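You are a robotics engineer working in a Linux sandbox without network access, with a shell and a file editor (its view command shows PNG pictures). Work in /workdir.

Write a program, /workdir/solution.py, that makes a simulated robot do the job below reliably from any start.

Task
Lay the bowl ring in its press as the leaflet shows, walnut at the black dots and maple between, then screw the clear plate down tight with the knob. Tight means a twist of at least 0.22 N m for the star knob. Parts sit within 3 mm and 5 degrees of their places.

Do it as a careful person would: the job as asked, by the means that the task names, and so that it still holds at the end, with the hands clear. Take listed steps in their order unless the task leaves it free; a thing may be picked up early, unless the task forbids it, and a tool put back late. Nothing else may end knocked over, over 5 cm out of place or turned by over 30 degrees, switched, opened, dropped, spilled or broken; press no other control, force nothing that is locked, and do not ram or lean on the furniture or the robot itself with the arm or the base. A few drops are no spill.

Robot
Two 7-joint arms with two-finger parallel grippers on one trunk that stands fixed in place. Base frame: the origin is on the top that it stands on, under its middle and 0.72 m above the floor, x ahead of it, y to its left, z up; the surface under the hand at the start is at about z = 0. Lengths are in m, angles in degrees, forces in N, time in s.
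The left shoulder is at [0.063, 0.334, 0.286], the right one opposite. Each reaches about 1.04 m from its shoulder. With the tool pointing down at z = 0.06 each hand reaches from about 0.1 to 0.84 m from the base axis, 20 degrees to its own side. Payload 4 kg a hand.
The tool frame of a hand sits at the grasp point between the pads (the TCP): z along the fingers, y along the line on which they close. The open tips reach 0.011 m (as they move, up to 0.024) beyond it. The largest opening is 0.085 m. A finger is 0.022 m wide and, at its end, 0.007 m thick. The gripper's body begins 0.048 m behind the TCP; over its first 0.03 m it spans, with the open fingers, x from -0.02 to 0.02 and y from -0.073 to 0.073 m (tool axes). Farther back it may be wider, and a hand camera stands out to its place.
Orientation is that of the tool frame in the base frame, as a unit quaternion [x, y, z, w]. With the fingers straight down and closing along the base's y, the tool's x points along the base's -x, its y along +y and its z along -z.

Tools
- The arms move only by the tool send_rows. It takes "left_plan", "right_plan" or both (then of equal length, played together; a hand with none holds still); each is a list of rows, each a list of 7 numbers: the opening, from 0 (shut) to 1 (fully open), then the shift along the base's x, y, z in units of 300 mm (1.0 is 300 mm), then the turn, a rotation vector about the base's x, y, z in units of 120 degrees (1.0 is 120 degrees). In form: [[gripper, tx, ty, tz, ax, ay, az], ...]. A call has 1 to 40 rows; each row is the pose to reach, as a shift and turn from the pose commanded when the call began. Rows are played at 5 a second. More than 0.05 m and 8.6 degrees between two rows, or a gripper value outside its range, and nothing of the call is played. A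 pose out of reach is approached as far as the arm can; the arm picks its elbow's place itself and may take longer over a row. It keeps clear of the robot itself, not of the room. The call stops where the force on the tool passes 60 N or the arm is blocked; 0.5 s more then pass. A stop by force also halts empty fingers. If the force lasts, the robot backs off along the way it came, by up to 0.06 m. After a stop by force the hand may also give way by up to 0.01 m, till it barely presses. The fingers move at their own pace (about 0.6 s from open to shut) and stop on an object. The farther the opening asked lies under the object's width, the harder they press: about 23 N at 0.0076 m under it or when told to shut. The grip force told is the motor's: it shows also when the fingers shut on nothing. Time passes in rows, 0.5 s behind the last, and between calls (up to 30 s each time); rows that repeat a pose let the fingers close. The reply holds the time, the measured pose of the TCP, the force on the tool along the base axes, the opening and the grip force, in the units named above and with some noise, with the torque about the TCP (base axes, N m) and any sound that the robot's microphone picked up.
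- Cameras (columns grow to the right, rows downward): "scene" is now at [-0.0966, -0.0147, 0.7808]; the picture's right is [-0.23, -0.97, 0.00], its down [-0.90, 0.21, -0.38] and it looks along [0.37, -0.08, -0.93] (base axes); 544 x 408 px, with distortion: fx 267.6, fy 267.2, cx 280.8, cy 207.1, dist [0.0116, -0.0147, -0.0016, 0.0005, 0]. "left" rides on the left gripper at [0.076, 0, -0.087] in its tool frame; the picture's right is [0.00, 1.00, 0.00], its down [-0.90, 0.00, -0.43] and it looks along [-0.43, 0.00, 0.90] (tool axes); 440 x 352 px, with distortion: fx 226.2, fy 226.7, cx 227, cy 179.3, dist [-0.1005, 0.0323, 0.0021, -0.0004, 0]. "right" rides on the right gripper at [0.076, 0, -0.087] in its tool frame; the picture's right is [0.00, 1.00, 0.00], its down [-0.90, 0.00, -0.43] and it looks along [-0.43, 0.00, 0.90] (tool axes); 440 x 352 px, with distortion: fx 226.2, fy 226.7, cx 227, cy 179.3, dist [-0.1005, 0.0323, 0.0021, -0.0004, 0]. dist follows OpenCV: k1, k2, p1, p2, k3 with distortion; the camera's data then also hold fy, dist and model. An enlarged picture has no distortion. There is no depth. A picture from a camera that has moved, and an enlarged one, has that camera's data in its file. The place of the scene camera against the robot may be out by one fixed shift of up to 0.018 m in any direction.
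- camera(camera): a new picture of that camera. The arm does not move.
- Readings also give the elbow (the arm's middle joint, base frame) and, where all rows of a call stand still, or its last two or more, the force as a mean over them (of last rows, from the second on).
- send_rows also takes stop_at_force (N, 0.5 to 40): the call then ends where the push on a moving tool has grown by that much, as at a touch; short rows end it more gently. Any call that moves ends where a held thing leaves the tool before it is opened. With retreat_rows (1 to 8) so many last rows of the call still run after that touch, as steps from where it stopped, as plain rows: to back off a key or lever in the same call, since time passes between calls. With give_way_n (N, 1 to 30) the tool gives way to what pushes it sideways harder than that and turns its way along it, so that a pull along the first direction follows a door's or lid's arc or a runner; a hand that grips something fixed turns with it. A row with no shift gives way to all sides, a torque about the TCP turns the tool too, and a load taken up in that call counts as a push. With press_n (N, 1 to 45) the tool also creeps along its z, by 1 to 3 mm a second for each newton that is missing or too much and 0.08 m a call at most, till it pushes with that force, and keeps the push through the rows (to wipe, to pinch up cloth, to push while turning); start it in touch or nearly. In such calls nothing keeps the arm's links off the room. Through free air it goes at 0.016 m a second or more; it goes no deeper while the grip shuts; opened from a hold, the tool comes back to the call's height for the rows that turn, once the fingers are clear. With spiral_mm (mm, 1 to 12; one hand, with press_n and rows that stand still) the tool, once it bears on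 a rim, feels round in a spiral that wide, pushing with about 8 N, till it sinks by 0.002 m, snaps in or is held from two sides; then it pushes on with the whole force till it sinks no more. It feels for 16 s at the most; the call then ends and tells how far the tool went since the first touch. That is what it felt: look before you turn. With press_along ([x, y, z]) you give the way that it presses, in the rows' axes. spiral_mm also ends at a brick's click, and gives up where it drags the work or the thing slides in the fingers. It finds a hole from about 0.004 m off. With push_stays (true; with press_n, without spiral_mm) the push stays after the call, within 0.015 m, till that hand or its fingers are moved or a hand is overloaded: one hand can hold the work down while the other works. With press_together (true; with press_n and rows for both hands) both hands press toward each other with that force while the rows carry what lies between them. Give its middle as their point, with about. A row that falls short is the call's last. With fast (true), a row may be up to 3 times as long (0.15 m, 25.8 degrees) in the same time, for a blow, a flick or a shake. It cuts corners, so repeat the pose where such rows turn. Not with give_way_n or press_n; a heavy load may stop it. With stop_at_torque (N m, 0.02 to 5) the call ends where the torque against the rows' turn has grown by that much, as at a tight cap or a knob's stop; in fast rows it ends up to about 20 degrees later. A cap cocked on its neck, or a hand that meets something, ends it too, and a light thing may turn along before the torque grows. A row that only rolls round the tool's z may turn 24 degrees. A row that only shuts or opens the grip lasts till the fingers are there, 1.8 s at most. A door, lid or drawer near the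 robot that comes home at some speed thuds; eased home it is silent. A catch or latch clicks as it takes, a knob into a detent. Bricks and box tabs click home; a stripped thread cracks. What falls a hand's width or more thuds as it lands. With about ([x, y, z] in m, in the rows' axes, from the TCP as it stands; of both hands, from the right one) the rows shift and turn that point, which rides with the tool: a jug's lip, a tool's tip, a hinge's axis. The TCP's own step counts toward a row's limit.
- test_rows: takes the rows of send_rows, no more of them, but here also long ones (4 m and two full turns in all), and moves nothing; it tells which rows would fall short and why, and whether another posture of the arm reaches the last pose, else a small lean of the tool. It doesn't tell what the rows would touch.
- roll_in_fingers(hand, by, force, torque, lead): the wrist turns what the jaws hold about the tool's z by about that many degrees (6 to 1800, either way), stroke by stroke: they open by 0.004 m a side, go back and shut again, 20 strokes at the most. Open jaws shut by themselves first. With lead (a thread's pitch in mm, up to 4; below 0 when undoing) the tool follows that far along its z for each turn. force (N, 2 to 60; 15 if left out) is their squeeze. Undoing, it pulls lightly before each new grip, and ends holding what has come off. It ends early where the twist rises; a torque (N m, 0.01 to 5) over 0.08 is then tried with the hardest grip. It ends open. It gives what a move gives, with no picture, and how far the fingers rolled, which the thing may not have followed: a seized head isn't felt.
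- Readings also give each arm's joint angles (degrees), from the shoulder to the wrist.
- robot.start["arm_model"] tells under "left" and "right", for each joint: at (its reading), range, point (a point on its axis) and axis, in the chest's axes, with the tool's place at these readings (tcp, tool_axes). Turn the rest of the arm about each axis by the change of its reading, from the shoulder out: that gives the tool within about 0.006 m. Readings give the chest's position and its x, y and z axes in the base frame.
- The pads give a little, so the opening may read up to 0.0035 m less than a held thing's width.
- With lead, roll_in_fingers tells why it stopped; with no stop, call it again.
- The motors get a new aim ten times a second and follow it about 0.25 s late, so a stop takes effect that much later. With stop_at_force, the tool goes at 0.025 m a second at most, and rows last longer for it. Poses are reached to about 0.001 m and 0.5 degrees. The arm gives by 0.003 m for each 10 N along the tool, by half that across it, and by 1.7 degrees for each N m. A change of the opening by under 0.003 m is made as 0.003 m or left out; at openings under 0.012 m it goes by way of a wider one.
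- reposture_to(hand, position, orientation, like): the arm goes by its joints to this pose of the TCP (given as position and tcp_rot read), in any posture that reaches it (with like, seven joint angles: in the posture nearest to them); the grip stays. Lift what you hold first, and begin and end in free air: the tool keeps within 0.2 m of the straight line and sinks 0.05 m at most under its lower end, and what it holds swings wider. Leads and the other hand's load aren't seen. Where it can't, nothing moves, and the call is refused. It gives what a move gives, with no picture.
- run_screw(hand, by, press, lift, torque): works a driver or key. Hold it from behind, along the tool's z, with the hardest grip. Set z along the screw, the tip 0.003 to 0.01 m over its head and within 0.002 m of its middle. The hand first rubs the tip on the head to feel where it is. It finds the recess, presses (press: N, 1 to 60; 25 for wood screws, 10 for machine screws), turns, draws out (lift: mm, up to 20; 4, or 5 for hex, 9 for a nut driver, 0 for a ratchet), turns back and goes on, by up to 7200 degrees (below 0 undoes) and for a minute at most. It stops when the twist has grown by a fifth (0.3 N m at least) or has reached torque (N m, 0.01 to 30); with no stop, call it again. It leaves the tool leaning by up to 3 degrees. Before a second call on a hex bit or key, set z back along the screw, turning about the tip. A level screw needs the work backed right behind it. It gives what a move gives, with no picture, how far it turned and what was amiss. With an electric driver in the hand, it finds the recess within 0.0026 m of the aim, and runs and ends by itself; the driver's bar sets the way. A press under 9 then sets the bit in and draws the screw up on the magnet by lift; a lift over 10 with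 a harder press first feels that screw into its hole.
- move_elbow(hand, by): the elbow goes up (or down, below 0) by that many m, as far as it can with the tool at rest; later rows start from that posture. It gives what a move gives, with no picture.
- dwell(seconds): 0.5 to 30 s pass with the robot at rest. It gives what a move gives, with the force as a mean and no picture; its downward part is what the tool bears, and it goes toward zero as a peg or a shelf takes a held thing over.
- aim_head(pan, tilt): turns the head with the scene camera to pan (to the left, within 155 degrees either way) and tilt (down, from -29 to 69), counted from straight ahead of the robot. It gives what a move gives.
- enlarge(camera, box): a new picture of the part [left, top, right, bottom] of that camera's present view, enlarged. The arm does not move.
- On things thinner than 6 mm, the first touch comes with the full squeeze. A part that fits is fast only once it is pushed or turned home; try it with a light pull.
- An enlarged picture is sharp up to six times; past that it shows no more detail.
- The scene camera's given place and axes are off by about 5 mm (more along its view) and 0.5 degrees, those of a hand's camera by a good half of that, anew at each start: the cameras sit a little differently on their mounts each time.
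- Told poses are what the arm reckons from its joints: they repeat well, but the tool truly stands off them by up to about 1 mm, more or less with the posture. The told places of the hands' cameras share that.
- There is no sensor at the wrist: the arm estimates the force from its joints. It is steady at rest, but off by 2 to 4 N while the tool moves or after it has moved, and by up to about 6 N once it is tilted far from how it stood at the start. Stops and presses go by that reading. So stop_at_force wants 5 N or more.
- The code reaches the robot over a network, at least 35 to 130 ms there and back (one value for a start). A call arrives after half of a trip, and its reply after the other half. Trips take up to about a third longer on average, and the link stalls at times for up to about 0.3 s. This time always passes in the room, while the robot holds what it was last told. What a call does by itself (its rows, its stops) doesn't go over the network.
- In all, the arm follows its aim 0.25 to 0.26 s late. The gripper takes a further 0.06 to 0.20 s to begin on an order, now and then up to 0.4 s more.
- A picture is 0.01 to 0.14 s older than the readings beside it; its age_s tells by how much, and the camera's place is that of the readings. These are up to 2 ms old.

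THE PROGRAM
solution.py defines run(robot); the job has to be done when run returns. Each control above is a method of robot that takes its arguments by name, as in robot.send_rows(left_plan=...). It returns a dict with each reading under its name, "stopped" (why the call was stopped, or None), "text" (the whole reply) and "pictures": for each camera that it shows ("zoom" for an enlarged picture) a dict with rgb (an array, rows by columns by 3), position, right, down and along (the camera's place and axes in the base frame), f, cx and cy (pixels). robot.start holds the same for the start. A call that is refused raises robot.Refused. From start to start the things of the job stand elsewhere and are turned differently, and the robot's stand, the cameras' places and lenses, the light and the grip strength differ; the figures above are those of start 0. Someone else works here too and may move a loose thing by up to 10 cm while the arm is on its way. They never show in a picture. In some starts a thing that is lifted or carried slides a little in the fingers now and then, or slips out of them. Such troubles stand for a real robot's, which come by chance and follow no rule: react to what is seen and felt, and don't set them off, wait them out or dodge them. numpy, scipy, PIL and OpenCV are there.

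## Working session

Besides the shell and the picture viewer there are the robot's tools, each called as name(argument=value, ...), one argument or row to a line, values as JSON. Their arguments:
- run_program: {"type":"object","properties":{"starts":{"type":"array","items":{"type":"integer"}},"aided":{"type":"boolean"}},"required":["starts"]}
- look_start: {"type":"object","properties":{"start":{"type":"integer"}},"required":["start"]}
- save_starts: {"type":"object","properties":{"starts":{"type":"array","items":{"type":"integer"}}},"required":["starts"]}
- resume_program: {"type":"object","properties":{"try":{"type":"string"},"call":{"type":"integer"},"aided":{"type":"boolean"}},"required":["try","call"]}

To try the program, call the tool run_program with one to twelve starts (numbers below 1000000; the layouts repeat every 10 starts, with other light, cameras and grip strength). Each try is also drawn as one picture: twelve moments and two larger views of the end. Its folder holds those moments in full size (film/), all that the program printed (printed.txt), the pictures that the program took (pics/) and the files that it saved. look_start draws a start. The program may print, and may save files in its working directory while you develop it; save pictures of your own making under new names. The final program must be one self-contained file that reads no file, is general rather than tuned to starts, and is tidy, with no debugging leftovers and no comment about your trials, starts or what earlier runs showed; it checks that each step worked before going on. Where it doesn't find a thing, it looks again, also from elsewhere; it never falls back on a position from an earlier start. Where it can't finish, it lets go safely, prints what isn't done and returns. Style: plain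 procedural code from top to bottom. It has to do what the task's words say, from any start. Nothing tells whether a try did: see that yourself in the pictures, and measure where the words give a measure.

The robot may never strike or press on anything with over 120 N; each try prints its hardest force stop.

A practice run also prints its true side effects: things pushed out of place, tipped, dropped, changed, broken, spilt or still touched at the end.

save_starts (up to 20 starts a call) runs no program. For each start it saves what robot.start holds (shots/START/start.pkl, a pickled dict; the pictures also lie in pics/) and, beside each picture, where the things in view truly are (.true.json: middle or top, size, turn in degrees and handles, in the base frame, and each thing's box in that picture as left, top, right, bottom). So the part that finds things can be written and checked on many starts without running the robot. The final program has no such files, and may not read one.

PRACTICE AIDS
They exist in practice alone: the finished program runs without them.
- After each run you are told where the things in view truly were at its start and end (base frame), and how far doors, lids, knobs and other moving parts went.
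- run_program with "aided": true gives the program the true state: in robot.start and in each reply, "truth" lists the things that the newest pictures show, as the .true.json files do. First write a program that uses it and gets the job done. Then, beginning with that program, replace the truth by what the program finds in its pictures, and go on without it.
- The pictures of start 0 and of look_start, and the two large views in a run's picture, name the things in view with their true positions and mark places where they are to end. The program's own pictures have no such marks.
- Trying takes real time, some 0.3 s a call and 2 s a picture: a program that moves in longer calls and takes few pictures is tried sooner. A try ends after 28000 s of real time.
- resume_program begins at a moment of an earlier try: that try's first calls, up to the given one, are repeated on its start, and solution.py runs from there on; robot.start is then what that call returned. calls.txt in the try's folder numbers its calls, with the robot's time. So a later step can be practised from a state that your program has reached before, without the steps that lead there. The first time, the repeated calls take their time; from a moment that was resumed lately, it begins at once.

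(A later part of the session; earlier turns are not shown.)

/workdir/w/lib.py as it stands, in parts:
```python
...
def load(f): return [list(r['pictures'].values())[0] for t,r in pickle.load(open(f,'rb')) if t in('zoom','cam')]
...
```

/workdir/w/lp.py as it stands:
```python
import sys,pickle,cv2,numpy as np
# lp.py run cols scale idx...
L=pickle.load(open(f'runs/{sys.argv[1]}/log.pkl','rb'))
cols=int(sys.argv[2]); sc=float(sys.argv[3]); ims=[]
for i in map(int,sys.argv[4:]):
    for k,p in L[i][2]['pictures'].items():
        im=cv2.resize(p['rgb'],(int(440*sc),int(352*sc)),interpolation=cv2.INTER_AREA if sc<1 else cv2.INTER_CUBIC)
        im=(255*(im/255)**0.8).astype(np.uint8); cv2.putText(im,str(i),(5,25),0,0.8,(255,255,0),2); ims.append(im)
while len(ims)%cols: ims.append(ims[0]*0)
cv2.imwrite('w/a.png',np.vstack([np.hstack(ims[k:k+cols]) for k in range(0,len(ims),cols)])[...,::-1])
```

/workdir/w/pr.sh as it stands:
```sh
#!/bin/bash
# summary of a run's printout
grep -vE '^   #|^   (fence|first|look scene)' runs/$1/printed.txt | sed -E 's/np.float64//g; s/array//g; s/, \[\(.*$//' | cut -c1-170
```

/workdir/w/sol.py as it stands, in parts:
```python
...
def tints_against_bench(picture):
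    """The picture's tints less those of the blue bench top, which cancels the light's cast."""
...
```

run_program(
  starts=[23,10,12,18],
)

```text
start 23: the program ran to its end; ended at 1035 s after 398 calls; force stops 0; side effects: none; picture: runs/029_start23/film.png
truly, at the start (base frame, m): walnut segment middle [0.283, 0.318, 0.011], turned -71.0 degrees; maple segment middle [0.277, 0.007, 0.011], turned -18.0 degrees; walnut segment middle [0.178, 0.036, 0.011], turned 130.0 degrees; walnut segment middle [0.173, 0.32, 0.011], turned 163.0 degrees; maple segment middle [0.294, 0.111, 0.011], turned 67.0 degrees; walnut segment middle [0.228, -0.112, 0.011], turned 66.0 degrees; maple segment middle [-0.033, 0.258, 0.011], turned -25.0 degrees; press plate middle [0.109, 0.56, 0.014], turned -72.0 degrees; star knob middle [-0.045, 0.123, 0.012], turned -134.0 degrees; bowl ring leaflet middle [0.467, 0.174, 0.133], turned -81.0 degrees; long walnut strip middle [0.42, 0.7, 0.011], turned -22.0 degrees; long maple strip middle [0.41, -0.3, 0.011], turned 18.0 degrees
truly, at the end (base frame, m): walnut segment middle [0.16, 0.15, 0.029], turned -180.0 degrees; maple segment middle [0.125, 0.236, 0.029], turned 45.0 degrees; walnut segment middle [0.21, 0.201, 0.029], turned -90.0 degrees; maple segment middle [0.196, 0.166, 0.029], turned -135.0 degrees; walnut segment middle [0.161, 0.25, 0.029], turned 0.0 degrees; maple segment middle [0.196, 0.236, 0.029], turned -45.0 degrees; walnut segment middle [0.11, 0.201, 0.029], turned 90.0 degrees; maple segment middle [0.125, 0.165, 0.029], turned 135.0 degrees; press plate middle [0.16, 0.201, 0.054], turned -102.0 degrees; star knob middle [0.16, 0.2, 0.079], turned 26.0 degrees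; long walnut strip middle [0.42, 0.7, 0.011], turned -22.0 degrees
243] [0.9, 1.0, 1.5] 0.0633 0.0 [80, 40, 1, 82, -1, 57, 131] stops so far: 1
   #379 enlarge 
   gap knob [ 0.0001 -0.0001  0.0046] 23.0 0.7
   #380 send_ 849.5s r [0.1587, 0.2, 0.105] [0.6, 1.1, 1.5] 0.0633 0.0 [80, 42, 1, 83, 0, 54, 131] stops so far: 1
   #381 roll_ 913.0s r [0.1595, 0.1998, 0.1026] [0.0, 0.7, 0.5] 0.0633 0.1 [79, 42, 1, 83, -1, 54, -38] stops so far: 1 fingers rolled: 890.0 strokes: 6 [0.05, -0.11, 0.23]
   #382 roll_ 976.0s r [0.1595, 0.2003, 0.1005] [0.3, 0.5, 1.6] 0.0622 0.0 [97, 45, 32, 84, -25, 57, -160] stops so far: 1 fingers rolled: 860.0 strokes: 6 [0.13, 0.01, 0.17]
   #383 roll_ 999.9s r [0.159, 0.2001, 0.1] [-0.2, 0.7, 0.8] 0.0629 0.1 [82, 43, 5, 82, -3, 54, -78] stops so far: 1 fingers rolled: 71.0 strokes: 3 stopped: the twist at the wrist rose to the torque asked for [0.04, -0.07, 0.28]
   #384 send_ 1000.9s r [0.1589, 0.2002, 0.1252] [-0.1, 0.1, 1.3] 0.0629 0.0 [83, 41, 5, 81, -3, 58, -78] stops so far: 1
   #385 send_ 1002.1s r [0.159, 0.2002, 0.1248] [-0.3, 0.3, 1.7] 0.0629 0.0 [83, 41, 5, 81, -3, 58, -78] stops so far: 1
   #386 repos 1012.2s r [0.2243, 0.1809, 0.1726] [0.5, 0.3, 1.6] 0.0629 0.0 [72, 37, 1, 79, 0, 63, 103] stops so far: 1
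   #387 repos 1014.4s r [0.1583, 0.2004, 0.1249] [0.8, 0.6, 0.6] 0.0629 0.1 [79, 40, 0, 81, 0, 57, 130] stops so far: 1
   #388 enlarge 
   gap knob [ 0.      0.     -0.0012] 45.5 0.7
   #389 send_ 1016.5s r [0.1588, 0.2004, 0.0983] [-0.1, 0.1, 1.2] 0.0629 0.0 [79, 42, 0, 83, 0, 53, 130] stops so far: 1
   #390 send_ 1017.7s r [0.1581, 0.1999, 0.099] [0.8, 0.2, 1.0] 0.0629 0.1 [80, 42, 2, 83, -2, 53, 120] stops so far: 1
   #391 send_ 1019.3s r [0.159, 0.1998, 0.0998] [1.0, -2.9, 1.4] 0.0429 34.8 [80, 42, 2, 83, -1, 54, 120] stops so far: 1
   #392 send_ 1022.0s r [0.1581, 0.2005, 0.0994] [1.0, -0.3, 2.7] 0.0414 34.9 [87, 43, 13, 83, -11, 54, 89] stops so far: 1
   twist 1.07
   #393 send_ 1023.6s r [0.1588, 0.2006, 0.0994] [-0.1, -0.5, 1.7] 0.0636 0.0 [87, 43, 14, 83, -11, 54, 88] stops so far: 1
   #394 send_ 1024.7s r [0.1586, 0.2008, 0.1252] [0.0, -0.1, 1.2] 0.0636 0.1 [87, 41, 14, 82, -10, 58, 87] stops so far: 1
   #395 enlarge 
   gap knob [-0.0001 -0.0004 -0.0016] 26.8 0.69
The ring is laid and the plate is screwed down tight.
   #396 repos 1028.4s r [0.265, -0.3031, 0.2456] [0.2, 0.6, 0.0] 0.0636 0.2 [46, -13, 31, 128, 7, 63, 59] stops so far: 1
   #397 repos 1035.1s r [0.0603, -0.6926, 0.2675] [0.4, 1.0, 0.7] 0.0636 0.1 [-85, 10, 5, 103, 0, 67, 1] stops so far: 1
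real 946

start 10: the program ran to its end; ended at 706 s after 330 calls; force stops 0; side effects: none; picture: runs/029_start10/film.png
truly, at the start (base frame, m): walnut segment middle [0.196, -0.292, 0.011], turned 161.0 degrees; walnut segment middle [0.061, -0.243, 0.011], turned 77.0 degrees; maple segment middle [0.131, 0.01, 0.011], turned 30.0 degrees; walnut segment middle [0.208, -0.005, 0.011], turned 155.0 degrees; maple segment middle [0.36, -0.16, 0.011], turned -85.0 degrees; walnut segment middle [0.313, -0.268, 0.011], turned 72.0 degrees; maple segment middle [0.283, 0.102, 0.011], turned -153.0 degrees; press plate middle [0.197, 0.231, 0.014], turned -89.0 degrees; long maple strip middle [0.46, -0.65, 0.011], turned 18.0 degrees; bowl ring leaflet middle [0.528, -0.143, 0.133], turned -102.0 degrees
truly, at the end (base frame, m): walnut segment middle [0.208, -0.1, 0.029], turned 0.0 degrees; maple segment middle [0.214, -0.507, 0.011], turned 78.0 degrees; walnut segment middle [0.19, -0.32, 0.011], turned 37.0 degrees; maple segment middle [0.131, 0.01, 0.011], turned 30.0 degrees; walnut segment middle [0.259, -0.151, 0.029], turned -90.0 degrees; maple segment middle [0.36, -0.16, 0.011], turned -85.0 degrees; walnut segment middle [0.16, -0.151, 0.029], turned 90.0 degrees; maple segment middle [0.283, 0.102, 0.011], turned -153.0 degrees; press plate middle [0.197, 0.231, 0.014], turned -89.0 degrees; star knob middle [0.146, -0.403, 0.012], turned -71.0 degrees
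 no longer there.
   #307 repos 644.2s l [0.2982, -0.1943, 0.1893] [-0.5, 0.5, -1.1] 0.0413 0.1 [70, 41, 10, 67, -7, 71, -84]
   #308 repos 647.9s l [0.2954, 0.2333, 0.1542] [1.6, -0.5, 0.0] 0.0413 0.0 [32, 6, 11, 132, -2, 40, -26]
   #309 repos 651.9s l [0.034, 0.5278, 0.1993] [1.4, 2.0, -1.0] 0.0413 0.1 [-41, -12, 47, 136, 11, 52, -41]
   #310 repos 654.8s l [0.0599, 0.6929, 0.2681] [-0.4, -0.2, -0.8] 0.0413 0.1 [-87, 9, 3, 103, 0, 67, 0]
   #311 camera 
   #312 enlarge 
   look scene maple [-0.21  -0.068] ('maple', array([-0.2012, -0.0648,  0.014 ]), np.float64(-240.6), array([ 1., -0.,  0.]), np.float64(0.34), [('maple', 0.33), ('maple', 0.25), ('maple', 0.24)])
   #313 send_ 656.6s r [0.06, -0.6929, 0.2674] [0.2, 1.2, 1.7] 0.0853 0.1 [-87, 10, 3, 103, 0, 67, 1]
   #314 repos 658.9s r [0.2001, -0.5194, 0.2399] [0.0, -2.3, 1.0] 0.0853 0.1 [-53, -5, 0, 124, 0, 60, -6]
   #315 camera 
   #316 enlarge 
   look right knob [ 0.144 -0.403] None
   look right walnut [ 0.188 -0.324] ('walnut', array([ 0.1889, -0.322 ,  0.011 ]), np.float64(36.4), array([0., 0., 1.]), np.float64(0.68), [('walnut', 0.42)])
grasp walnut left 0 [ 0.59 -0.8  -0.  ] 0.028 True 0.0 5.8
   #317 repos 661.8s r [0.0593, -0.6924, 0.2686] [1.3, -0.4, 0.7] 0.0853 0.0 [-87, 9, 3, 103, 0, 67, 1]
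   #318 send_ 662.9s l [0.0601, 0.6926, 0.2681] [-0.3, -0.2, -0.8] 0.0413 0.0 [-87, 9, 3, 103, 0, 67, 0]
   #319 repos 668.9s l [0.2491, 0.5096, 0.1757] [-0.1, 2.4, -1.5] 0.0413 0.1 [24, 11, 79, 131, -15, 48, -78]
   #320 repos 675.4s l [0.1014, 0.1412, 0.2874] [0.3, 1.7, -1.4] 0.0413 0.0 [155, -30, 45, 123, 21, 79, -91]
   #321 repos 679.4s l [0.2166, -0.2059, 0.2891] [-1.4, 1.9, -0.2] 0.0413 0.1 [79, 35, 13, 59, -8, 85, -101]
   #322 repos 681.7s l [0.3885, -0.0328, 0.1391] [-1.0, 0.5, 0.3] 0.0413 0.0 [52, 34, 8, 92, -5, 53, -81]
   #323 repos 684.6s l [0.1886, -0.322, 0.1248] [0.7, 1.2, -0.5] 0.0413 0.0 [79, 58, 2, 44, -1, 76, -114]
   #324 enlarge 
Mishap: the walnut is no longer there.
Giving up: 5 segments are not laid; the plate is not on; the knob is not tight.
   #325 repos 688.5s l [0.291, -0.0781, 0.1939] [-0.4, -0.1, -1.2] 0.0413 0.0 [87, 31, 41, 92, -23, 64, -59]
   #326 repos 691.2s l [0.1334, 0.1664, 0.1978] [0.1, -0.8, -1.5] 0.0413 0.1 [105, -12, 32, 138, 8, 52, -75]
   #327 repos 701.4s l [0.2666, 0.5324, 0.2302] [0.2, 0.2, -1.7] 0.0413 0.1 [-109, 14, -75, 117, 16, 60, -76]
   #328 repos 706.1s l [0.0604, 0.6925, 0.268] [1.1, 1.6, -0.8] 0.0413 0.0 [-88, 10, 2, 103, 0, 67, 0]
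real 603

start 12: the program ran to its end; ended at 249 s after 164 calls; force stops 0; side effects: none; picture: runs/029_start12/film.png
truly, at the start (base frame, m): walnut segment middle [0.483, 0.088, 0.011], turned -104.0 degrees; walnut segment middle [0.1, -0.238, 0.011], turned 102.0 degrees; maple segment middle [0.271, 0.056, 0.011], turned -138.0 degrees; walnut segment middle [0.107, -0.156, 0.011], turned 178.0 degrees; maple segment middle [0.413, -0.322, 0.011], turned 45.0 degrees; walnut segment middle [0.388, -0.225, 0.011], turned -17.0 degrees; maple segment middle [0.423, 0.006, 0.011], turned -104.0 degrees; press plate middle [0.239, 0.202, 0.014], turned -95.0 degrees; star knob middle [0.178, -0.378, 0.012], turned -98.0 degrees; bowl ring leaflet middle [0.564, -0.321, 0.133], turned -90.0 degrees; long maple strip middle [0.51, -0.7, 0.011], turned 18.0 degrees
truly, at the end (base frame, m): walnut segment middle [0.211, -0.2, 0.029], turned 90.0 degrees; maple segment middle [0.185, -0.573, 0.011], turned -154.0 degrees; walnut segment middle [0.038, -0.253, 0.011], turned 112.0 degrees; maple segment middle [0.271, 0.056, 0.011], turned -138.0 degrees; walnut segment middle [0.26, -0.15, 0.029], turned 0.0 degrees; maple segment middle [0.413, -0.322, 0.011], turned 45.0 degrees; walnut segment middle [0.31, -0.201, 0.029], turned -90.0 degrees; maple segment middle [0.423, 0.006, 0.011], turned -104.0 degrees; press plate middle [0.239, 0.202, 0.014], turned -95.0 degrees; star knob middle [0.178, -0.378, 0.012], turned -98.0 degrees
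scene maple [ 0.673 -0.67 ] None
   look scene maple [ 0.706 -0.582] None
   #148 enlarge 
Mishap: the walnut lies out of reach.
   #149 camera 
   #150 enlarge 
   look scene walnut [ 0.033 -0.257] ('walnut', array([ 0.0335, -0.2568,  0.011 ]), np.float64(-248.8), array([0., 0., 1.]), np.float64(0.71), [])
   #151 enlarge 
   look scene plate [ 0.606 -0.56 ] ('maple', array([ 0.6023, -0.5474,  0.011 ]), np.float64(-90.3), array([0., 0., 1.]), np.float64(0.39), [('maple', 0.22), ('maple', 0.24), ('maple', 0.39)])
   look scene maple [ 0.628 -0.677] None
   look scene maple [ 0.673 -0.67 ] None
   look scene maple [ 0.706 -0.582] None
   #152 enlarge 
Mishap: the walnut lies out of reach.
   #153 camera 
   #154 enlarge 
   look scene walnut [ 0.033 -0.257] ('walnut', array([ 0.0336, -0.2568,  0.011 ]), np.float64(-248.8), array([0., 0., 1.]), np.float64(0.71), [])
   #155 enlarge 
   look scene plate [ 0.606 -0.561] ('maple', array([ 0.594 , -0.5449,  0.0187]), np.float64(-266.3), array([ 0.38, -0.92,  0.  ]), np.float64(0.39), [('maple', 0.39), ('maple', 0.22), ('maple', 0.24)])
   look scene maple [ 0.628 -0.677] None
   look scene maple [ 0.673 -0.67 ] None
   look scene maple [ 0.706 -0.582] None
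   #156 enlarge 
Mishap: the walnut lies out of reach.
   #157 camera 
   #158 enlarge 
   look scene walnut [ 0.033 -0.257] ('walnut', array([ 0.0335, -0.2568,  0.011 ]), np.float64(-248.8), array([0., 0., 1.]), np.float64(0.71), [])
   #159 enlarge 
   look scene plate [ 0.606 -0.561] ('maple', array([ 0.6021, -0.5474,  0.011 ]), np.float64(-90.0), array([0., 0., 1.]), np.float64(0.39), [('maple', 0.22), ('maple', 0.24), ('maple', 0.39)])
   look scene maple [ 0.628 -0.677] None
   look scene maple [ 0.673 -0.67 ] None
   look scene maple [ 0.706 -0.582] None
   #160 enlarge 
Mishap: the walnut lies out of reach.
   #161 camera 
   #162 enlarge 
   look scene walnut [ 0.033 -0.257] ('walnut', array([ 0.0335, -0.2568,  0.011 ]), np.float64(-248.8), array([0., 0., 1.]), np.float64(0.71), [])
   #163 enlarge 
   look scene plate [ 0.606 -0.56 ] ('maple', array([ 0.6021, -0.5474,  0.011 ]), np.float64(-90.0), array([0., 0., 1.]), np.float64(0.39), [('maple', 0.22), ('maple', 0.24), ('maple', 0.39)])
   look scene maple [ 0.628 -0.677] None
   look scene maple [ 0.673 -0.67 ] None
   look scene maple [ 0.706 -0.582] None
   #164 enlarge 
Mishap: the walnut lies out of reach.
Giving up: 5 segments are not laid; the plate is not on; the knob is not tight.
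real 251

start 18: the program ran to its end; ended at 975 s after 382 calls; force stops 0; side effects: none; picture: runs/029_start18/film.png
truly, at the start (base frame, m): walnut segment middle [0.445, 0.016, 0.011], turned 159.0 degrees; walnut segment middle [0.202, -0.386, 0.011], turned -110.0 degrees; maple segment middle [0.339, 0.158, 0.011], turned 85.0 degrees; walnut segment middle [0.394, -0.183, 0.011], turned 67.0 degrees; maple segment middle [0.255, -0.595, 0.011], turned -19.0 degrees; maple segment middle [0.131, -0.042, 0.011], turned -145.0 degrees; press plate middle [0.207, 0.212, 0.014], turned -104.0 degrees; star knob middle [0.323, -0.356, 0.012], turned -157.0 degrees; long maple strip middle [0.51, -0.7, 0.011], turned 18.0 degrees; bowl ring leaflet middle [0.556, -0.362, 0.133], turned -84.0 degrees
truly, at the end (base frame, m): walnut segment middle [0.259, -0.15, 0.029], turned 0.0 degrees; maple segment middle [0.224, -0.165, 0.029], turned 45.0 degrees; walnut segment middle [0.31, -0.199, 0.029], turned -90.0 degrees; maple segment middle [0.225, -0.236, 0.029], turned 135.0 degrees; walnut segment middle [0.209, -0.2, 0.029], turned 90.0 degrees; maple segment middle [0.296, -0.235, 0.029], turned -135.0 degrees; walnut segment middle [0.26, -0.251, 0.029], turned 180.0 degrees; maple segment middle [0.295, -0.165, 0.029], turned -45.0 degrees; press plate middle [0.259, -0.201, 0.054], turned 144.0 degrees; star knob middle [0.26, -0.2, 0.079], turned 68.0 degrees
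0.173, 0.149] [-2.0, -0.7, -0.5] 0.0632 0.0 [51, 46, -17, 68, 13, 67, -53]
   #362 repos 789.0s l [0.2598, -0.1999, 0.1254] [-1.3, 0.0, -0.2] 0.0632 0.1 [70, 44, 2, 75, -2, 60, -137]
   #363 enlarge 
   gap knob [ 0.0004 -0.0002  0.005 ] 14.5 0.7
   #364 send_ 790.8s l [0.2593, -0.1997, 0.105] [-0.5, 1.1, 1.7] 0.0632 0.0 [69, 45, 1, 76, -1, 58, -138]
   #365 roll_ 857.2s l [0.2596, -0.2, 0.1047] [-1.1, 0.5, 0.0] 0.0632 0.1 [45, 56, -51, 75, 45, 68, 140] fingers rolled: 1030.0 strokes: 6 [-0.25, -0.14, -0.04]
   #366 roll_ 918.2s l [0.2602, -0.1999, 0.1021] [-0.7, -0.8, -1.6] 0.0632 0.1 [43, 57, -54, 75, 47, 69, 159] fingers rolled: 740.0 strokes: 5 [0.09, -0.06, -0.01]
   #367 roll_ 939.6s l [0.26, -0.1997, 0.1009] [0.4, 0.9, -0.2] 0.0632 0.1 [60, 46, -15, 76, 12, 58, 11] fingers rolled: 2.0 strokes: 2 stopped: the twist at the wrist rose to the torque asked for [-0.12, 0.22, -0.1]
   #368 send_ 940.6s l [0.2601, -0.1989, 0.125] [-0.2, 0.6, -0.4] 0.0632 0.1 [60, 45, -15, 75, 12, 61, 11]
   #369 send_ 941.8s l [0.26, -0.1989, 0.1249] [-0.2, 0.6, -0.3] 0.0632 0.0 [60, 45, -15, 75, 12, 61, 11]
   #370 repos 950.1s l [0.2598, -0.1989, 0.125] [-2.2, 0.0, 0.5] 0.0632 0.0 [69, 43, 1, 75, -1, 60, -138]
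   #371 enlarge 
   gap knob [ 0.0003 -0.0001 -0.0016] 37.3 0.68
   #372 send_ 952.2s l [0.2598, -0.1991, 0.0991] [-1.9, -0.5, 0.7] 0.0632 0.0 [70, 45, 1, 76, -1, 57, -138]
   #373 send_ 953.4s l [0.2596, -0.1991, 0.0991] [-0.7, 1.3, -1.3] 0.0632 0.0 [68, 45, -1, 76, 1, 57, -127]
   #374 send_ 955.0s l [0.2603, -0.1996, 0.0993] [1.5, -2.8, 3.0] 0.0425 34.1 [68, 45, -1, 76, 1, 57, -128]
   #375 send_ 957.6s l [0.2608, -0.1996, 0.099] [1.2, -0.9, 0.5] 0.0421 33.7 [63, 46, -10, 76, 9, 57, -95]
   twist 1.23
   #376 send_ 959.0s l [0.2595, -0.1996, 0.099] [-1.4, -1.0, -1.0] 0.0636 0.2 [63, 46, -11, 76, 9, 57, -93]
   #377 send_ 960.0s l [0.2599, -0.1995, 0.1249] [-0.3, -1.1, -1.1] 0.0636 0.1 [62, 44, -12, 75, 9, 61, -94]
   #378 enlarge 
   gap knob [ 0.0001 -0.0002 -0.0014] 8.5 0.71
The ring is laid and the plate is screwed down tight.
   #379 repos 963.0s l [0.2467, -0.1449, 0.2538] [-0.3, -1.3, -0.3] 0.0636 0.0 [82, 30, 23, 77, -12, 74, -74]
   #380 repos 966.0s l [0.3519, 0.1878, 0.1468] [-1.3, -1.2, -0.7] 0.0636 0.1 [79, 29, 73, 124, -36, 53, -31]
   #381 repos 971.4s l [0.0724, 0.5626, 0.2577] [-1.6, -0.5, 0.8] 0.0636 0.1 [-24, -14, 51, 123, 12, 65, -5]
   #382 repos 974.9s l [0.06, 0.6925, 0.2678] [-0.5, -1.4, -1.0] 0.0636 0.0 [-85, 9, 5, 103, 0, 66, 1]
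real 893
```

```bash
cd /workdir; w/pr.sh 029_start10 | head -50; grep -n "enlarge" runs/029_start10/printed.txt | tail -3; python3 w/lp.py 029_start10 2 1.6 316 324
```

```text
calibrated 4 [0.20949, -0.15074, 0.16179, -0.00263, -0.00134, -0.00144, -0.00085, -0.00177, -0.00036] 0.72
grasp walnut left 0 [-0.41 -0.91  0.  ] 0.028 True 0.0 2.1
   look left maple [0.133 0.01 ] None
   look left walnut [ 0.206 -0.006] ('walnut', ([ 0.2073, -0.0058,  0.011 ]), (-204.9), ([0., 0., 1.]), (0.74)
   depth 0.0068
grasp walnut left 0 [-0.32 -0.95  0.  ] 0.028 True 0.0 3.6
   look left knob [ 0.149 -0.389] None
   look left walnut [ 0.194 -0.293] ('walnut', ([ 0.1951, -0.2926,  0.011 ]), (-199.1), ([0., 0., 1.]), (0.73)
   depth 0.0071
grasp walnut left 0 [-0.96  0.29  0.  ] 0.028 True 0.0 0.8
   look left walnut [ 0.312 -0.268] ('walnut', ([ 0.3126, -0.2684,  0.011 ]), (72.4), ([0., 0., 1.]), (0.74)
   look left maple [ 0.36 -0.18] None
   set aside at [ 0.25  -0.32   0.011] [0. 0. 1.]
grasp walnut left 0 [-0.95  0.3   0.  ] 0.028 True 0.0 0.6
   look left walnut [ 0.249 -0.319] ('walnut', ([ 0.2496, -0.3202,  0.011 ]), (72.4), ([0., 0., 1.]), (0.74)
   depth 0.0068
grasp walnut left 39 [-0.97  0.22  0.  ] 0.028 False 0.0 11.1
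   look left walnut [ 0.061 -0.244] ('walnut', ([ 0.0607, -0.2431,  0.011 ]), (76.3), ([0., 0., 1.]), (0.73)
   set aside at [ 0.19  -0.32   0.011] [-0.  0.  1.]
   REFUSED reposture_to it found no way there; nothing moved
Mishap: the left arm refused: it found no way there; nothing moved.
   set aside at [ 0.19  -0.32   0.011] [-0.  0.  1.]
   REFUSED reposture_to it found no way there; nothing moved
Mishap: the left arm refused: it found no way there; nothing moved.
   set aside at [ 0.19  -0.32   0.011] [-0.  0.  1.]
   slot 0 0.041 0.71 [ 0.81  0.42 -0.44]
   slot 1 0.022 0.77 [0.74 0.27 0.09]
   slot 2 0.041 0.58 [ 0.71  0.39 -0.29]
   slot 3 0.021 0.74 [0.73 0.28 0.16]
   slot 4 0.041 0.72 [ 0.69  0.39 -0.28]
   slot 5 0.023 0.7 [0.81 0.29 0.05]
   slot 6 0.021 0.77 [0.78 0.27 0.34]
   slot 7 0.023 0.7 [0.72 0.25 0.39]
stray maple [ 0.15  -0.066  0.048] [ 0.01 -1.    0.  ] -18.5
grasp walnut left 0 [ 0.59 -0.81  0.  ] 0.028 True 0.0 5.0
Mishap: the walnut is no longer there.
   look right knob [ 0.144 -0.403] ('knob', ([ 0.1453, -0.4048,  0.0165]), (-40.6), ([0., 0., 1.]), (0.8)
   look right walnut [ 0.187 -0.324] None
   look right knob [ 0.144 -0.403] None
   look right walnut [ 0.188 -0.324] ('walnut', ([ 0.1888, -0.3222,  0.011 ]), (36.4), ([0., 0., 1.]), (0.68)
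   look right maple [ 0.213 -0.507] ('maple', ([ 0.2138, -0.5068,  0.011 ]), (78.9), ([0., 0., 1.]), (0.74), [])
grasp walnut left 0 [ 0.59 -0.8  -0.  ] 0.028 True 0.0 5.8
Mishap: the walnut is no longer there.
   look right knob [ 0.144 -0.403] None
   look right walnut [ 0.188 -0.324] ('walnut', ([ 0.1889, -0.3222,  0.011 ]), (36.4), ([0., 0., 1.]), (0.68)
grasp walnut left 0 [ 0.59 -0.8  -0.  ] 0.028 True 0.0 5.6
Mishap: the walnut is no longer there.
   look right knob [ 0.144 -0.403] None
   look right walnut [ 0.188 -0.324] ('walnut', ([ 0.1886, -0.3225,  0.011 ]), (36.4), ([0., 0., 1.]), (0.68)
grasp walnut left 0 [ 0.59 -0.8  -0.  ] 0.028 True 0.0 5.8
423:   #312 enlarge 
428:   #316 enlarge 
439:   #324 enlarge 
```

View /workdir/w/a.png

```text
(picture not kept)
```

```bash
cd /workdir && w/pr.sh 029_start12 | head -40; echo; w/pr.sh 029_start23 | grep -v look | head -70
```

```text
calibrated 4 [0.25931, -0.19978, -0.11388, 0.0003, 0.00186, -0.00379, -0.00589, -0.00194, -0.00084] 0.95
grasp walnut left 0 [-0.29 -0.96 -0.  ] 0.028 True 0.0 1.5
   look left walnut [ 0.386 -0.224] ('walnut', ([ 0.3872, -0.2253,  0.011 ]), (-17.1), ([0., 0., 1.]), (0.72)
   look left maple [ 0.412 -0.319] None
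   depth 0.0071
grasp walnut left 0 [ 0.02  1.   -0.  ] 0.028 True 0.0 2.0
   look left walnut [ 0.099 -0.239] None
   look left walnut [ 0.107 -0.158] ('walnut', ([ 0.1062, -0.1561,  0.011 ]), (-182.0), ([0., 0., 1.]), (0.71)
   depth 0.0071
grasp walnut left 39 [-0.22  0.98 -0.  ] 0.05 False 0.0 14.5
   look left walnut [ 0.097 -0.239] ('walnut', ([ 0.0992, -0.2382,  0.011 ]), (-258.4), ([0., 0., 1.]), (0.67)
Mishap: the walnut was not between the fingers.
grasp walnut left 0 [ 0.97 -0.24  0.  ] 0.028 True 0.0 2.3
   look left walnut [0.485 0.088] ('walnut', ([0.4826, 0.0877, 0.011 ]), (-104.4), ([0., 0., 1.]), (0.67)
   depth 0.0073
grasp walnut left 39 [-0.31  0.95 -0.  ] 0.05 False 0.0 16.2
   look left walnut [ 0.069 -0.245] ('walnut', ([ 0.0711, -0.2441,  0.011 ]), (-252.5), ([0., 0., 1.]), (0.67)
Mishap: the walnut was not between the fingers.
Mishap: the walnut lies out of reach.
Mishap: the walnut lies out of reach.
Mishap: the walnut lies out of reach.
Mishap: the walnut lies out of reach.
Mishap: the walnut lies out of reach.
Mishap: the walnut lies out of reach.
Mishap: the walnut lies out of reach.
Mishap: the walnut lies out of reach.
Mishap: the walnut lies out of reach.
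Mishap: the walnut lies out of reach.
Mishap: the walnut lies out of reach.
Mishap: the walnut lies out of reach.
Mishap: the walnut lies out of reach.
Mishap: the walnut lies out of reach.
Giving up: 5 segments are not laid; the plate is not on; the knob is not tight.
real 251

calibrated 4 [0.15857, 0.20043, -0.12991, 0.00087, 0.00011, 0.00698, -0.00189, 0.00018, -4e-05] 1.16
grasp walnut right 26 [ 0.3   0.95 -0.  ] 0.028 False 4.8 15.3
   set aside at [ 0.31  -0.08   0.011] [0. 0. 1.]
grasp walnut right 0 [-0.77 -0.63  0.  ] 0.028 True 0.0 2.5
   depth 0.0069
grasp walnut right 0 [-0.94 -0.33 -0.  ] 0.028 True 0.0 4.4
Mishap: stopped in row 3 (right hand): the held thing left the tool; the commanded pose is now the measured one.
   slot 0 0.04 0.7 [ 0.75  0.41 -0.26]
   slot 1 0.021 0.76 [0.7  0.25 0.44]
   slot 2 0.022 0.75 [0.73 0.26 0.46]
   slot 3 0.021 0.83 [0.79 0.28 0.34]
   slot 4 0.021 0.87 [0.76 0.28 0.38]
   slot 5 0.02 0.93 [0.73 0.27 0.43]
   slot 6 0.02 0.95 [0.76 0.28 0.38]
   slot 7 0.021 0.79 [0.72 0.26 0.4 ]
stray maple [0.086 0.254 0.043] [-0.3  -0.95 -0.  ] -23.0
grasp walnut right 0 [ 0.84  0.54 -0.  ] 0.028 True 0.0 5.1
   depth 0.0071
grasp walnut right 0 [-0.91  0.42  0.  ] 0.028 True 0.0 4.9
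   depth 0.0068
grasp walnut right 0 [0.93 0.37 0.  ] 0.028 True 0.0 2.2
   depth 0.0073
grasp maple right 0 [ 0.92 -0.39 -0.  ] 0.028 True 0.0 1.7
   depth 0.0074
grasp maple right 13 [-0.42 -0.91 -0.  ] 0.028 False 0.0 18.0
Mishap: the maple was not between the fingers.
grasp maple right -26 [0.32 0.95 0.  ] 0.028 True 0.0 6.9
Mishap: the right arm has no clear way.
grasp maple right -26 [0.32 0.95 0.  ] 0.028 True 0.0 6.9
   depth 0.0073
grasp maple left 39 [-0.42 -0.91 -0.  ] 0.028 False 0.0 12.0
   set aside at [0.21  0.04  0.011] [0. 0. 1.]
   REFUSED reposture_to it found no way there; nothing moved
Mishap: the left arm refused: it found no way there; nothing moved.
   set aside at [0.15  0.04  0.011] [0. 0. 1.]
   slot 0 0.04 0.75 [ 0.75  0.41 -0.25]
   slot 1 0.04 0.97 [0.59 0.23 0.65]
   slot 2 0.04 0.87 [ 0.71  0.4  -0.3 ]
   slot 3 0.04 0.97 [0.62 0.24 0.53]
   slot 4 0.04 0.72 [ 0.67  0.38 -0.19]
   slot 5 0.02 0.82 [0.7  0.27 0.29]
   slot 6 0.04 0.78 [ 0.64  0.36 -0.11]
   slot 7 0.021 0.86 [0.72 0.27 0.27]
stray maple [0.106 0.259 0.042] [-0.31  0.95  0.  ] -20.1
grasp maple right 0 [-0.1 -1.   0. ] 0.028 True 0.0 1.2
   depth 0.0069
grasp maple right 13 [ 0.88  0.48 -0.  ] 0.028 False 0.0 10.8
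   set aside at [0.21  0.04  0.011] [0. 0. 1.]
grasp maple right 0 [ 0.37  0.93 -0.  ] 0.028 True 0.0 0.9
   depth 0.0058
   depth 0.0059
   slot 0 0.04 0.79 [ 0.75  0.41 -0.26]
   slot 1 0.041 0.96 [0.59 0.23 0.64]
   slot 2 0.04 0.85 [ 0.71  0.4  -0.31]
   slot 3 0.04 0.97 [0.62 0.24 0.52]
   slot 4 0.04 0.76 [ 0.67  0.38 -0.19]
   slot 5 0.04 0.95 [0.58 0.24 0.6 ]
   slot 6 0.041 0.71 [ 0.64  0.36 -0.12]
   slot 7 0.041 0.97 [0.61 0.24 0.57]
grasp plate left 13 [-0.38 -0.92 -0.  ] 0.036 False 2.0 10.9
   set aside at [0.21  0.    0.019] [0. 0. 1.]
grasp plate right 0 [-0.41  0.91  0.  ] 0.036 True 0.0 0.5
   plate at -0.0002
   gap plate [-0.0003  0.0005 -0.001 ] -11.6 0.64
grasp knob right 0 [ 0.86  0.52 -0.  ] 0.043 True 0.0 2.3
   knob at 0.0013
   gap knob [ 0.0001 -0.0001  0.0046] 23.0 0.7
   gap knob [ 0.      0.     -0.0012] 45.5 0.7
   twist 1.07
   gap knob [-0.0001 -0.0004 -0.0016] 26.8 0.69
```

```bash
cd /workdir && cat > w/t22.py <<'E'
import sys,pickle; sys.path.insert(0,'w')
from sol import *
L=pickle.load(open('runs/029_start10/log.pkl','rb'))
rows=[]
for i in (316,324):
    p=L[i][2]['pictures']['zoom']; t=cv2.GaussianBlur(tints_against_bench(p),(0,0),1.5)
    ims=[p['rgb']]+[cv2.applyColorMap(np.uint8(np.clip(x,0,1)*255),cv2.COLORMAP_TURBO)[...,::-1] for x in (t[...,0],t[...,1]*2,(t[...,1]-0.3*t[...,0])*4+0.2)]
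    rows.append(np.hstack(ims))
    print(i,p['rgb'].shape)
    for name,(u,v) in {316:dict(wal=(225,180),wal2=(200,195),stain=(120,70),bench=(300,30),knob=(370,100),col=(410,250),board=(200,290)),324:dict(wal=(222,170),wal2=(215,205),stain=(352,75),bench=(300,30),knob=(272,305),col=(100,300),board=(60,130))}[i].items():
        print('  ',name,t[v-3:v+4,u-3:u+4].mean((0,1)).round(2),p['rgb'][v,u])
cv2.imwrite('w/a.png',np.vstack(rows)[...,::-1])
E
python3 w/t22.py; grep -n -B6 -A3 REFUSED runs/029_start10/printed.txt runs/029_start23/printed.txt | cut -c1-220;  grep -n -B8 -A1 "was not between" runs/029_start12/printed.txt runs/029_start23/printed.txt| cut -c1-250
```

```text
316 (351, 440, 3)
   wal [ 0.52  0.3  -0.02] [133 107  91]
   wal2 [ 0.55  0.31 -0.07] [129 101  87]
   stain [0.05 0.02 0.05] [110 116 123]
   bench [-0.  -0.   0.1] [113 121 131]
   knob [0.91 0.71 0.05] [220 115 101]
   col [ 0.34  0.16 -0.1 ] [109  99  88]
   board [0.73 0.26 0.2 ] [161 133  87]
324 (351, 440, 3)
   wal [0.47 0.27 0.23] [179 149 129]
   wal2 [0.37 0.21 0.23] [163 146 134]
   stain [ 0.07  0.03 -0.01] [108 115 119]
   bench [-0.   -0.01 -0.22] [84 89 99]
   knob [0.79 0.62 0.24] [252 148 130]
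   col [ 0.34  0.15 -0.1 ] [104  98  87]
   board [0.73 0.26 0.26] [181 149 101]
runs/029_start10/printed.txt-132-   #95 send_ 175.1s l [0.0639, -0.2291, 0.0287] [-0.3, 0.1, 0.1] 0.0408 0.0 [84, 46, 3, 120, 33, -28, -14]
runs/029_start10/printed.txt-133-   #96 send_ 176.6s l [0.064, -0.229, 0.0289] [-0.3, -0.7, 0.5] 0.028 25.8 [84, 46, 3, 121, 33, -28, -14]
runs/029_start10/printed.txt-134-   #97 send_ 178.0s l [0.0649, -0.229, 0.0407] [0.4, 0.0, -2.8] 0.028 25.7 [83, 44, 1, 121, 34, -26, -15]
runs/029_start10/printed.txt-135-   #98 send_ 179.6s l [0.0647, -0.2293, 0.1271] [-0.6, -0.6, -1.7] 0.028 26.3 [72, 32, -12, 118, 43, -10, -23]
runs/029_start10/printed.txt-136-   #99 camera 
runs/029_start10/printed.txt-137-   set aside at [ 0.19  -0.32   0.011] [-0.  0.  1.]
runs/029_start10/printed.txt:138:   REFUSED reposture_to it found no way there; nothing moved
runs/029_start10/printed.txt-139-Mishap: the left arm refused: it found no way there; nothing moved.
runs/029_start10/printed.txt-140-   #100 send_ 180.7s l [0.0644, -0.2293, 0.127] [-0.6, -0.1, -2.1] 0.028 25.7 [73, 32, -12, 118, 43, -10, -23]
runs/029_start10/printed.txt-141-   #101 camera 
runs/029_start10/printed.txt-142-   set aside at [ 0.19  -0.32   0.011] [-0.  0.  1.]
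runs/029_start10/printed.txt:143:   REFUSED reposture_to it found no way there; nothing moved
runs/029_start10/printed.txt-144-Mishap: the left arm refused: it found no way there; nothing moved.
runs/029_start10/printed.txt-145-   #102 send_ 181.9s l [0.0644, -0.2293, 0.127] [-0.6, -0.1, -2.0] 0.028 25.8 [73, 32, -12, 118, 43, -10, -23]
runs/029_start10/printed.txt-146-   #103 camera 
--
runs/029_start23/printed.txt-286-   #211 send_ 452.9s l [-0.0486, 0.335, 0.0292] [-2.0, 1.0, -0.4] 0.0407 0.0 [-144, 47, 24, 135, -14, 40, -151]
runs/029_start23/printed.txt-287-   #212 send_ 454.6s l [-0.0489, 0.3351, 0.0292] [-0.3, -1.1, 1.5] 0.0281 35.0 [-144, 47, 25, 135, -14, 40, -151]
runs/029_start23/printed.txt-288-   #213 send_ 456.1s l [-0.0483, 0.3359, 0.0406] [1.5, -0.4, -0.7] 0.0281 34.7 [-143, 44, 26, 135, -13, 42, -152]
runs/029_start23/printed.txt-289-   #214 send_ 457.7s l [-0.0492, 0.3356, 0.1272] [-0.2, 1.1, -1.3] 0.0281 34.6 [-137, 29, 34, 133, -4, 59, -157]
runs/029_start23/printed.txt-290-   #215 camera 
runs/029_start23/printed.txt-291-   set aside at [0.21  0.04  0.011] [0. 0. 1.]
runs/029_start23/printed.txt:292:   REFUSED reposture_to it found no way there; nothing moved
runs/029_start23/printed.txt-293-Mishap: the left arm refused: it found no way there; nothing moved.
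runs/029_start23/printed.txt-294-   #216 send_ 462.1s l [-0.049, 0.3357, 0.127] [0.1, 0.3, -1.4] 0.0281 35.0 [-137, 29, 34, 133, -4, 59, -157]
runs/029_start23/printed.txt-295-   #217 camera 
runs/029_start12/printed.txt-96-   #63 repos 127.9s l [0.1871, -0.2211, 0.1247] [-1.0, -0.9, 0.9] 0.0629 0.1 [56, 53, -3, 70, -34, 74, 123]
runs/029_start12/printed.txt-97-   #64 enlarge 
runs/029_start12/printed.txt-98-   look left walnut [ 0.097 -0.239] ('walnut', array([ 0.0992, -0.2382,  0.011 ]), np.float64(-258.4), array([0., 0., 1.]), np.float64(0.67), [('walnut', 0.33), ('walnut', 0.38)])
runs/029_start12/printed.txt-99-   #65 send_ 129.9s l [0.1291, -0.2319, 0.0488] [-1.2, -4.0, 2.0] 0.0629 0.1 [60, 58, -5, 75, -37, 62, 126]
runs/029_start12/printed.txt-100-   #66 send_ 131.5s l [0.1134, -0.2356, 0.0291] [-0.3, -1.5, 1.2] 0.0629 0.0 [61, 60, -6, 76, -38, 59, 127]
runs/029_start12/printed.txt-101-   #67 send_ 133.3s l [0.1131, -0.2356, 0.029] [-1.0, -2.4, 0.5] 0.0132 0.1 [61, 60, -6, 76, -38, 59, 127]
runs/029_start12/printed.txt-102-   #68 send_ 134.6s l [0.1131, -0.2357, 0.029] [-1.1, -2.4, 0.5] 0.0252 0.0 [61, 60, -6, 76, -38, 59, 127]
runs/029_start12/printed.txt-103-   #69 send_ 136.6s l [0.1903, -0.2194, 0.1248] [-1.8, -1.4, 1.4] 0.0252 0.1 [55, 53, -4, 69, -34, 75, 124]
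runs/029_start12/printed.txt:104:Mishap: the walnut was not between the fingers.
runs/029_start12/printed.txt-105-grasp walnut left 0 [ 0.97 -0.24  0.  ] 0.028 True 0.0 2.3
--
runs/029_start12/printed.txt-145-   #99 repos 211.2s l [0.1565, -0.2171, 0.125] [-0.8, -1.6, 2.0] 0.0629 0.0 [58, 49, -3, 79, -39, 66, 122]
runs/029_start12/printed.txt-146-   #100 enlarge 
runs/029_start12/printed.txt-147-   look left walnut [ 0.069 -0.245] ('walnut', array([ 0.0711, -0.2441,  0.011 ]), np.float64(-252.5), array([0., 0., 1.]), np.float64(0.67), [('walnut', 0.35), ('walnut', 0.4)])
runs/029_start12/printed.txt-148-   #101 send_ 213.2s l [0.1001, -0.2347, 0.0483] [-1.9, -0.6, 1.2] 0.0629 0.0 [62, 55, -6, 82, -41, 55, 125]
runs/029_start12/printed.txt-149-   #102 send_ 214.9s l [0.0846, -0.2394, 0.029] [-1.6, -1.7, 1.7] 0.0629 0.0 [63, 57, -6, 83, -43, 52, 126]
runs/029_start12/printed.txt-150-   #103 send_ 216.4s l [0.0849, -0.2395, 0.0288] [-1.9, -2.7, 1.6] 0.0127 0.1 [63, 57, -6, 83, -43, 52, 126]
runs/029_start12/printed.txt-151-   #104 send_ 218.0s l [0.0849, -0.2396, 0.0288] [-1.9, -2.7, 1.7] 0.0248 0.1 [63, 57, -6, 83, -43, 52, 126]
runs/029_start12/printed.txt-152-   #105 send_ 220.2s l [0.1598, -0.2163, 0.1251] [-1.8, -1.1, -0.6] 0.0244 0.1 [57, 49, -3, 79, -38, 66, 122]
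runs/029_start12/printed.txt:153:Mishap: the walnut was not between the fingers.
runs/029_start12/printed.txt-154-   #106 repos 224.9s l [0.2029, 0.2645, 0.2618] [-2.1, -2.6, 1.0] 0.0244 0.1 [23, -19, 0, 129, 0, 68, 83]
--
runs/029_start23/printed.txt-228-   #166 repos 349.0s r [-0.0568, 0.2699, 0.1246] [1.1, 2.2, 0.5] 0.0407 0.0 [96, 59, -25, 48, 30, 85, -143]
runs/029_start23/printed.txt-229-   #167 enlarge 
runs/029_start23/printed.txt-230-   look right maple [-0.034  0.26 ] ('maple', array([-0.0345,  0.2583,  0.011 ]), np.float64(-25.1), array([0., 0., 1.]), np.float64(0.8), [])
runs/029_start23/printed.txt-231-   #168 send_ 350.8s r [-0.0441, 0.2631, 0.0582] [0.6, 1.4, 0.0] 0.0407 0.0 [95, 61, -24, 56, 31, 76, -145]
runs/029_start23/printed.txt-232-   #169 send_ 352.5s r [-0.039, 0.26, 0.0328] [1.3, 2.1, 0.8] 0.0407 0.1 [95, 63, -23, 58, 31, 73, -145]
runs/029_start23/printed.txt-233-   #170 send_ 353.9s r [-0.039, 0.26, 0.0337] [1.3, 2.3, 0.9] 0.0129 0.1 [95, 63, -23, 58, 31, 73, -145]
runs/029_start23/printed.txt-234-   #171 send_ 355.7s r [-0.039, 0.26, 0.0337] [1.2, 2.3, 0.8] 0.0248 0.1 [95, 63, -23, 58, 31, 73, -145]
runs/029_start23/printed.txt-235-   #172 send_ 357.5s r [-0.0589, 0.2694, 0.1252] [1.1, 0.5, 1.9] 0.0248 0.0 [97, 59, -24, 48, 30, 85, -142]
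runs/029_start23/printed.txt:236:Mishap: the maple was not between the fingers.
runs/029_start23/printed.txt-237-grasp maple right -26 [0.32 0.95 0.  ] 0.028 True 0.0 6.9
```

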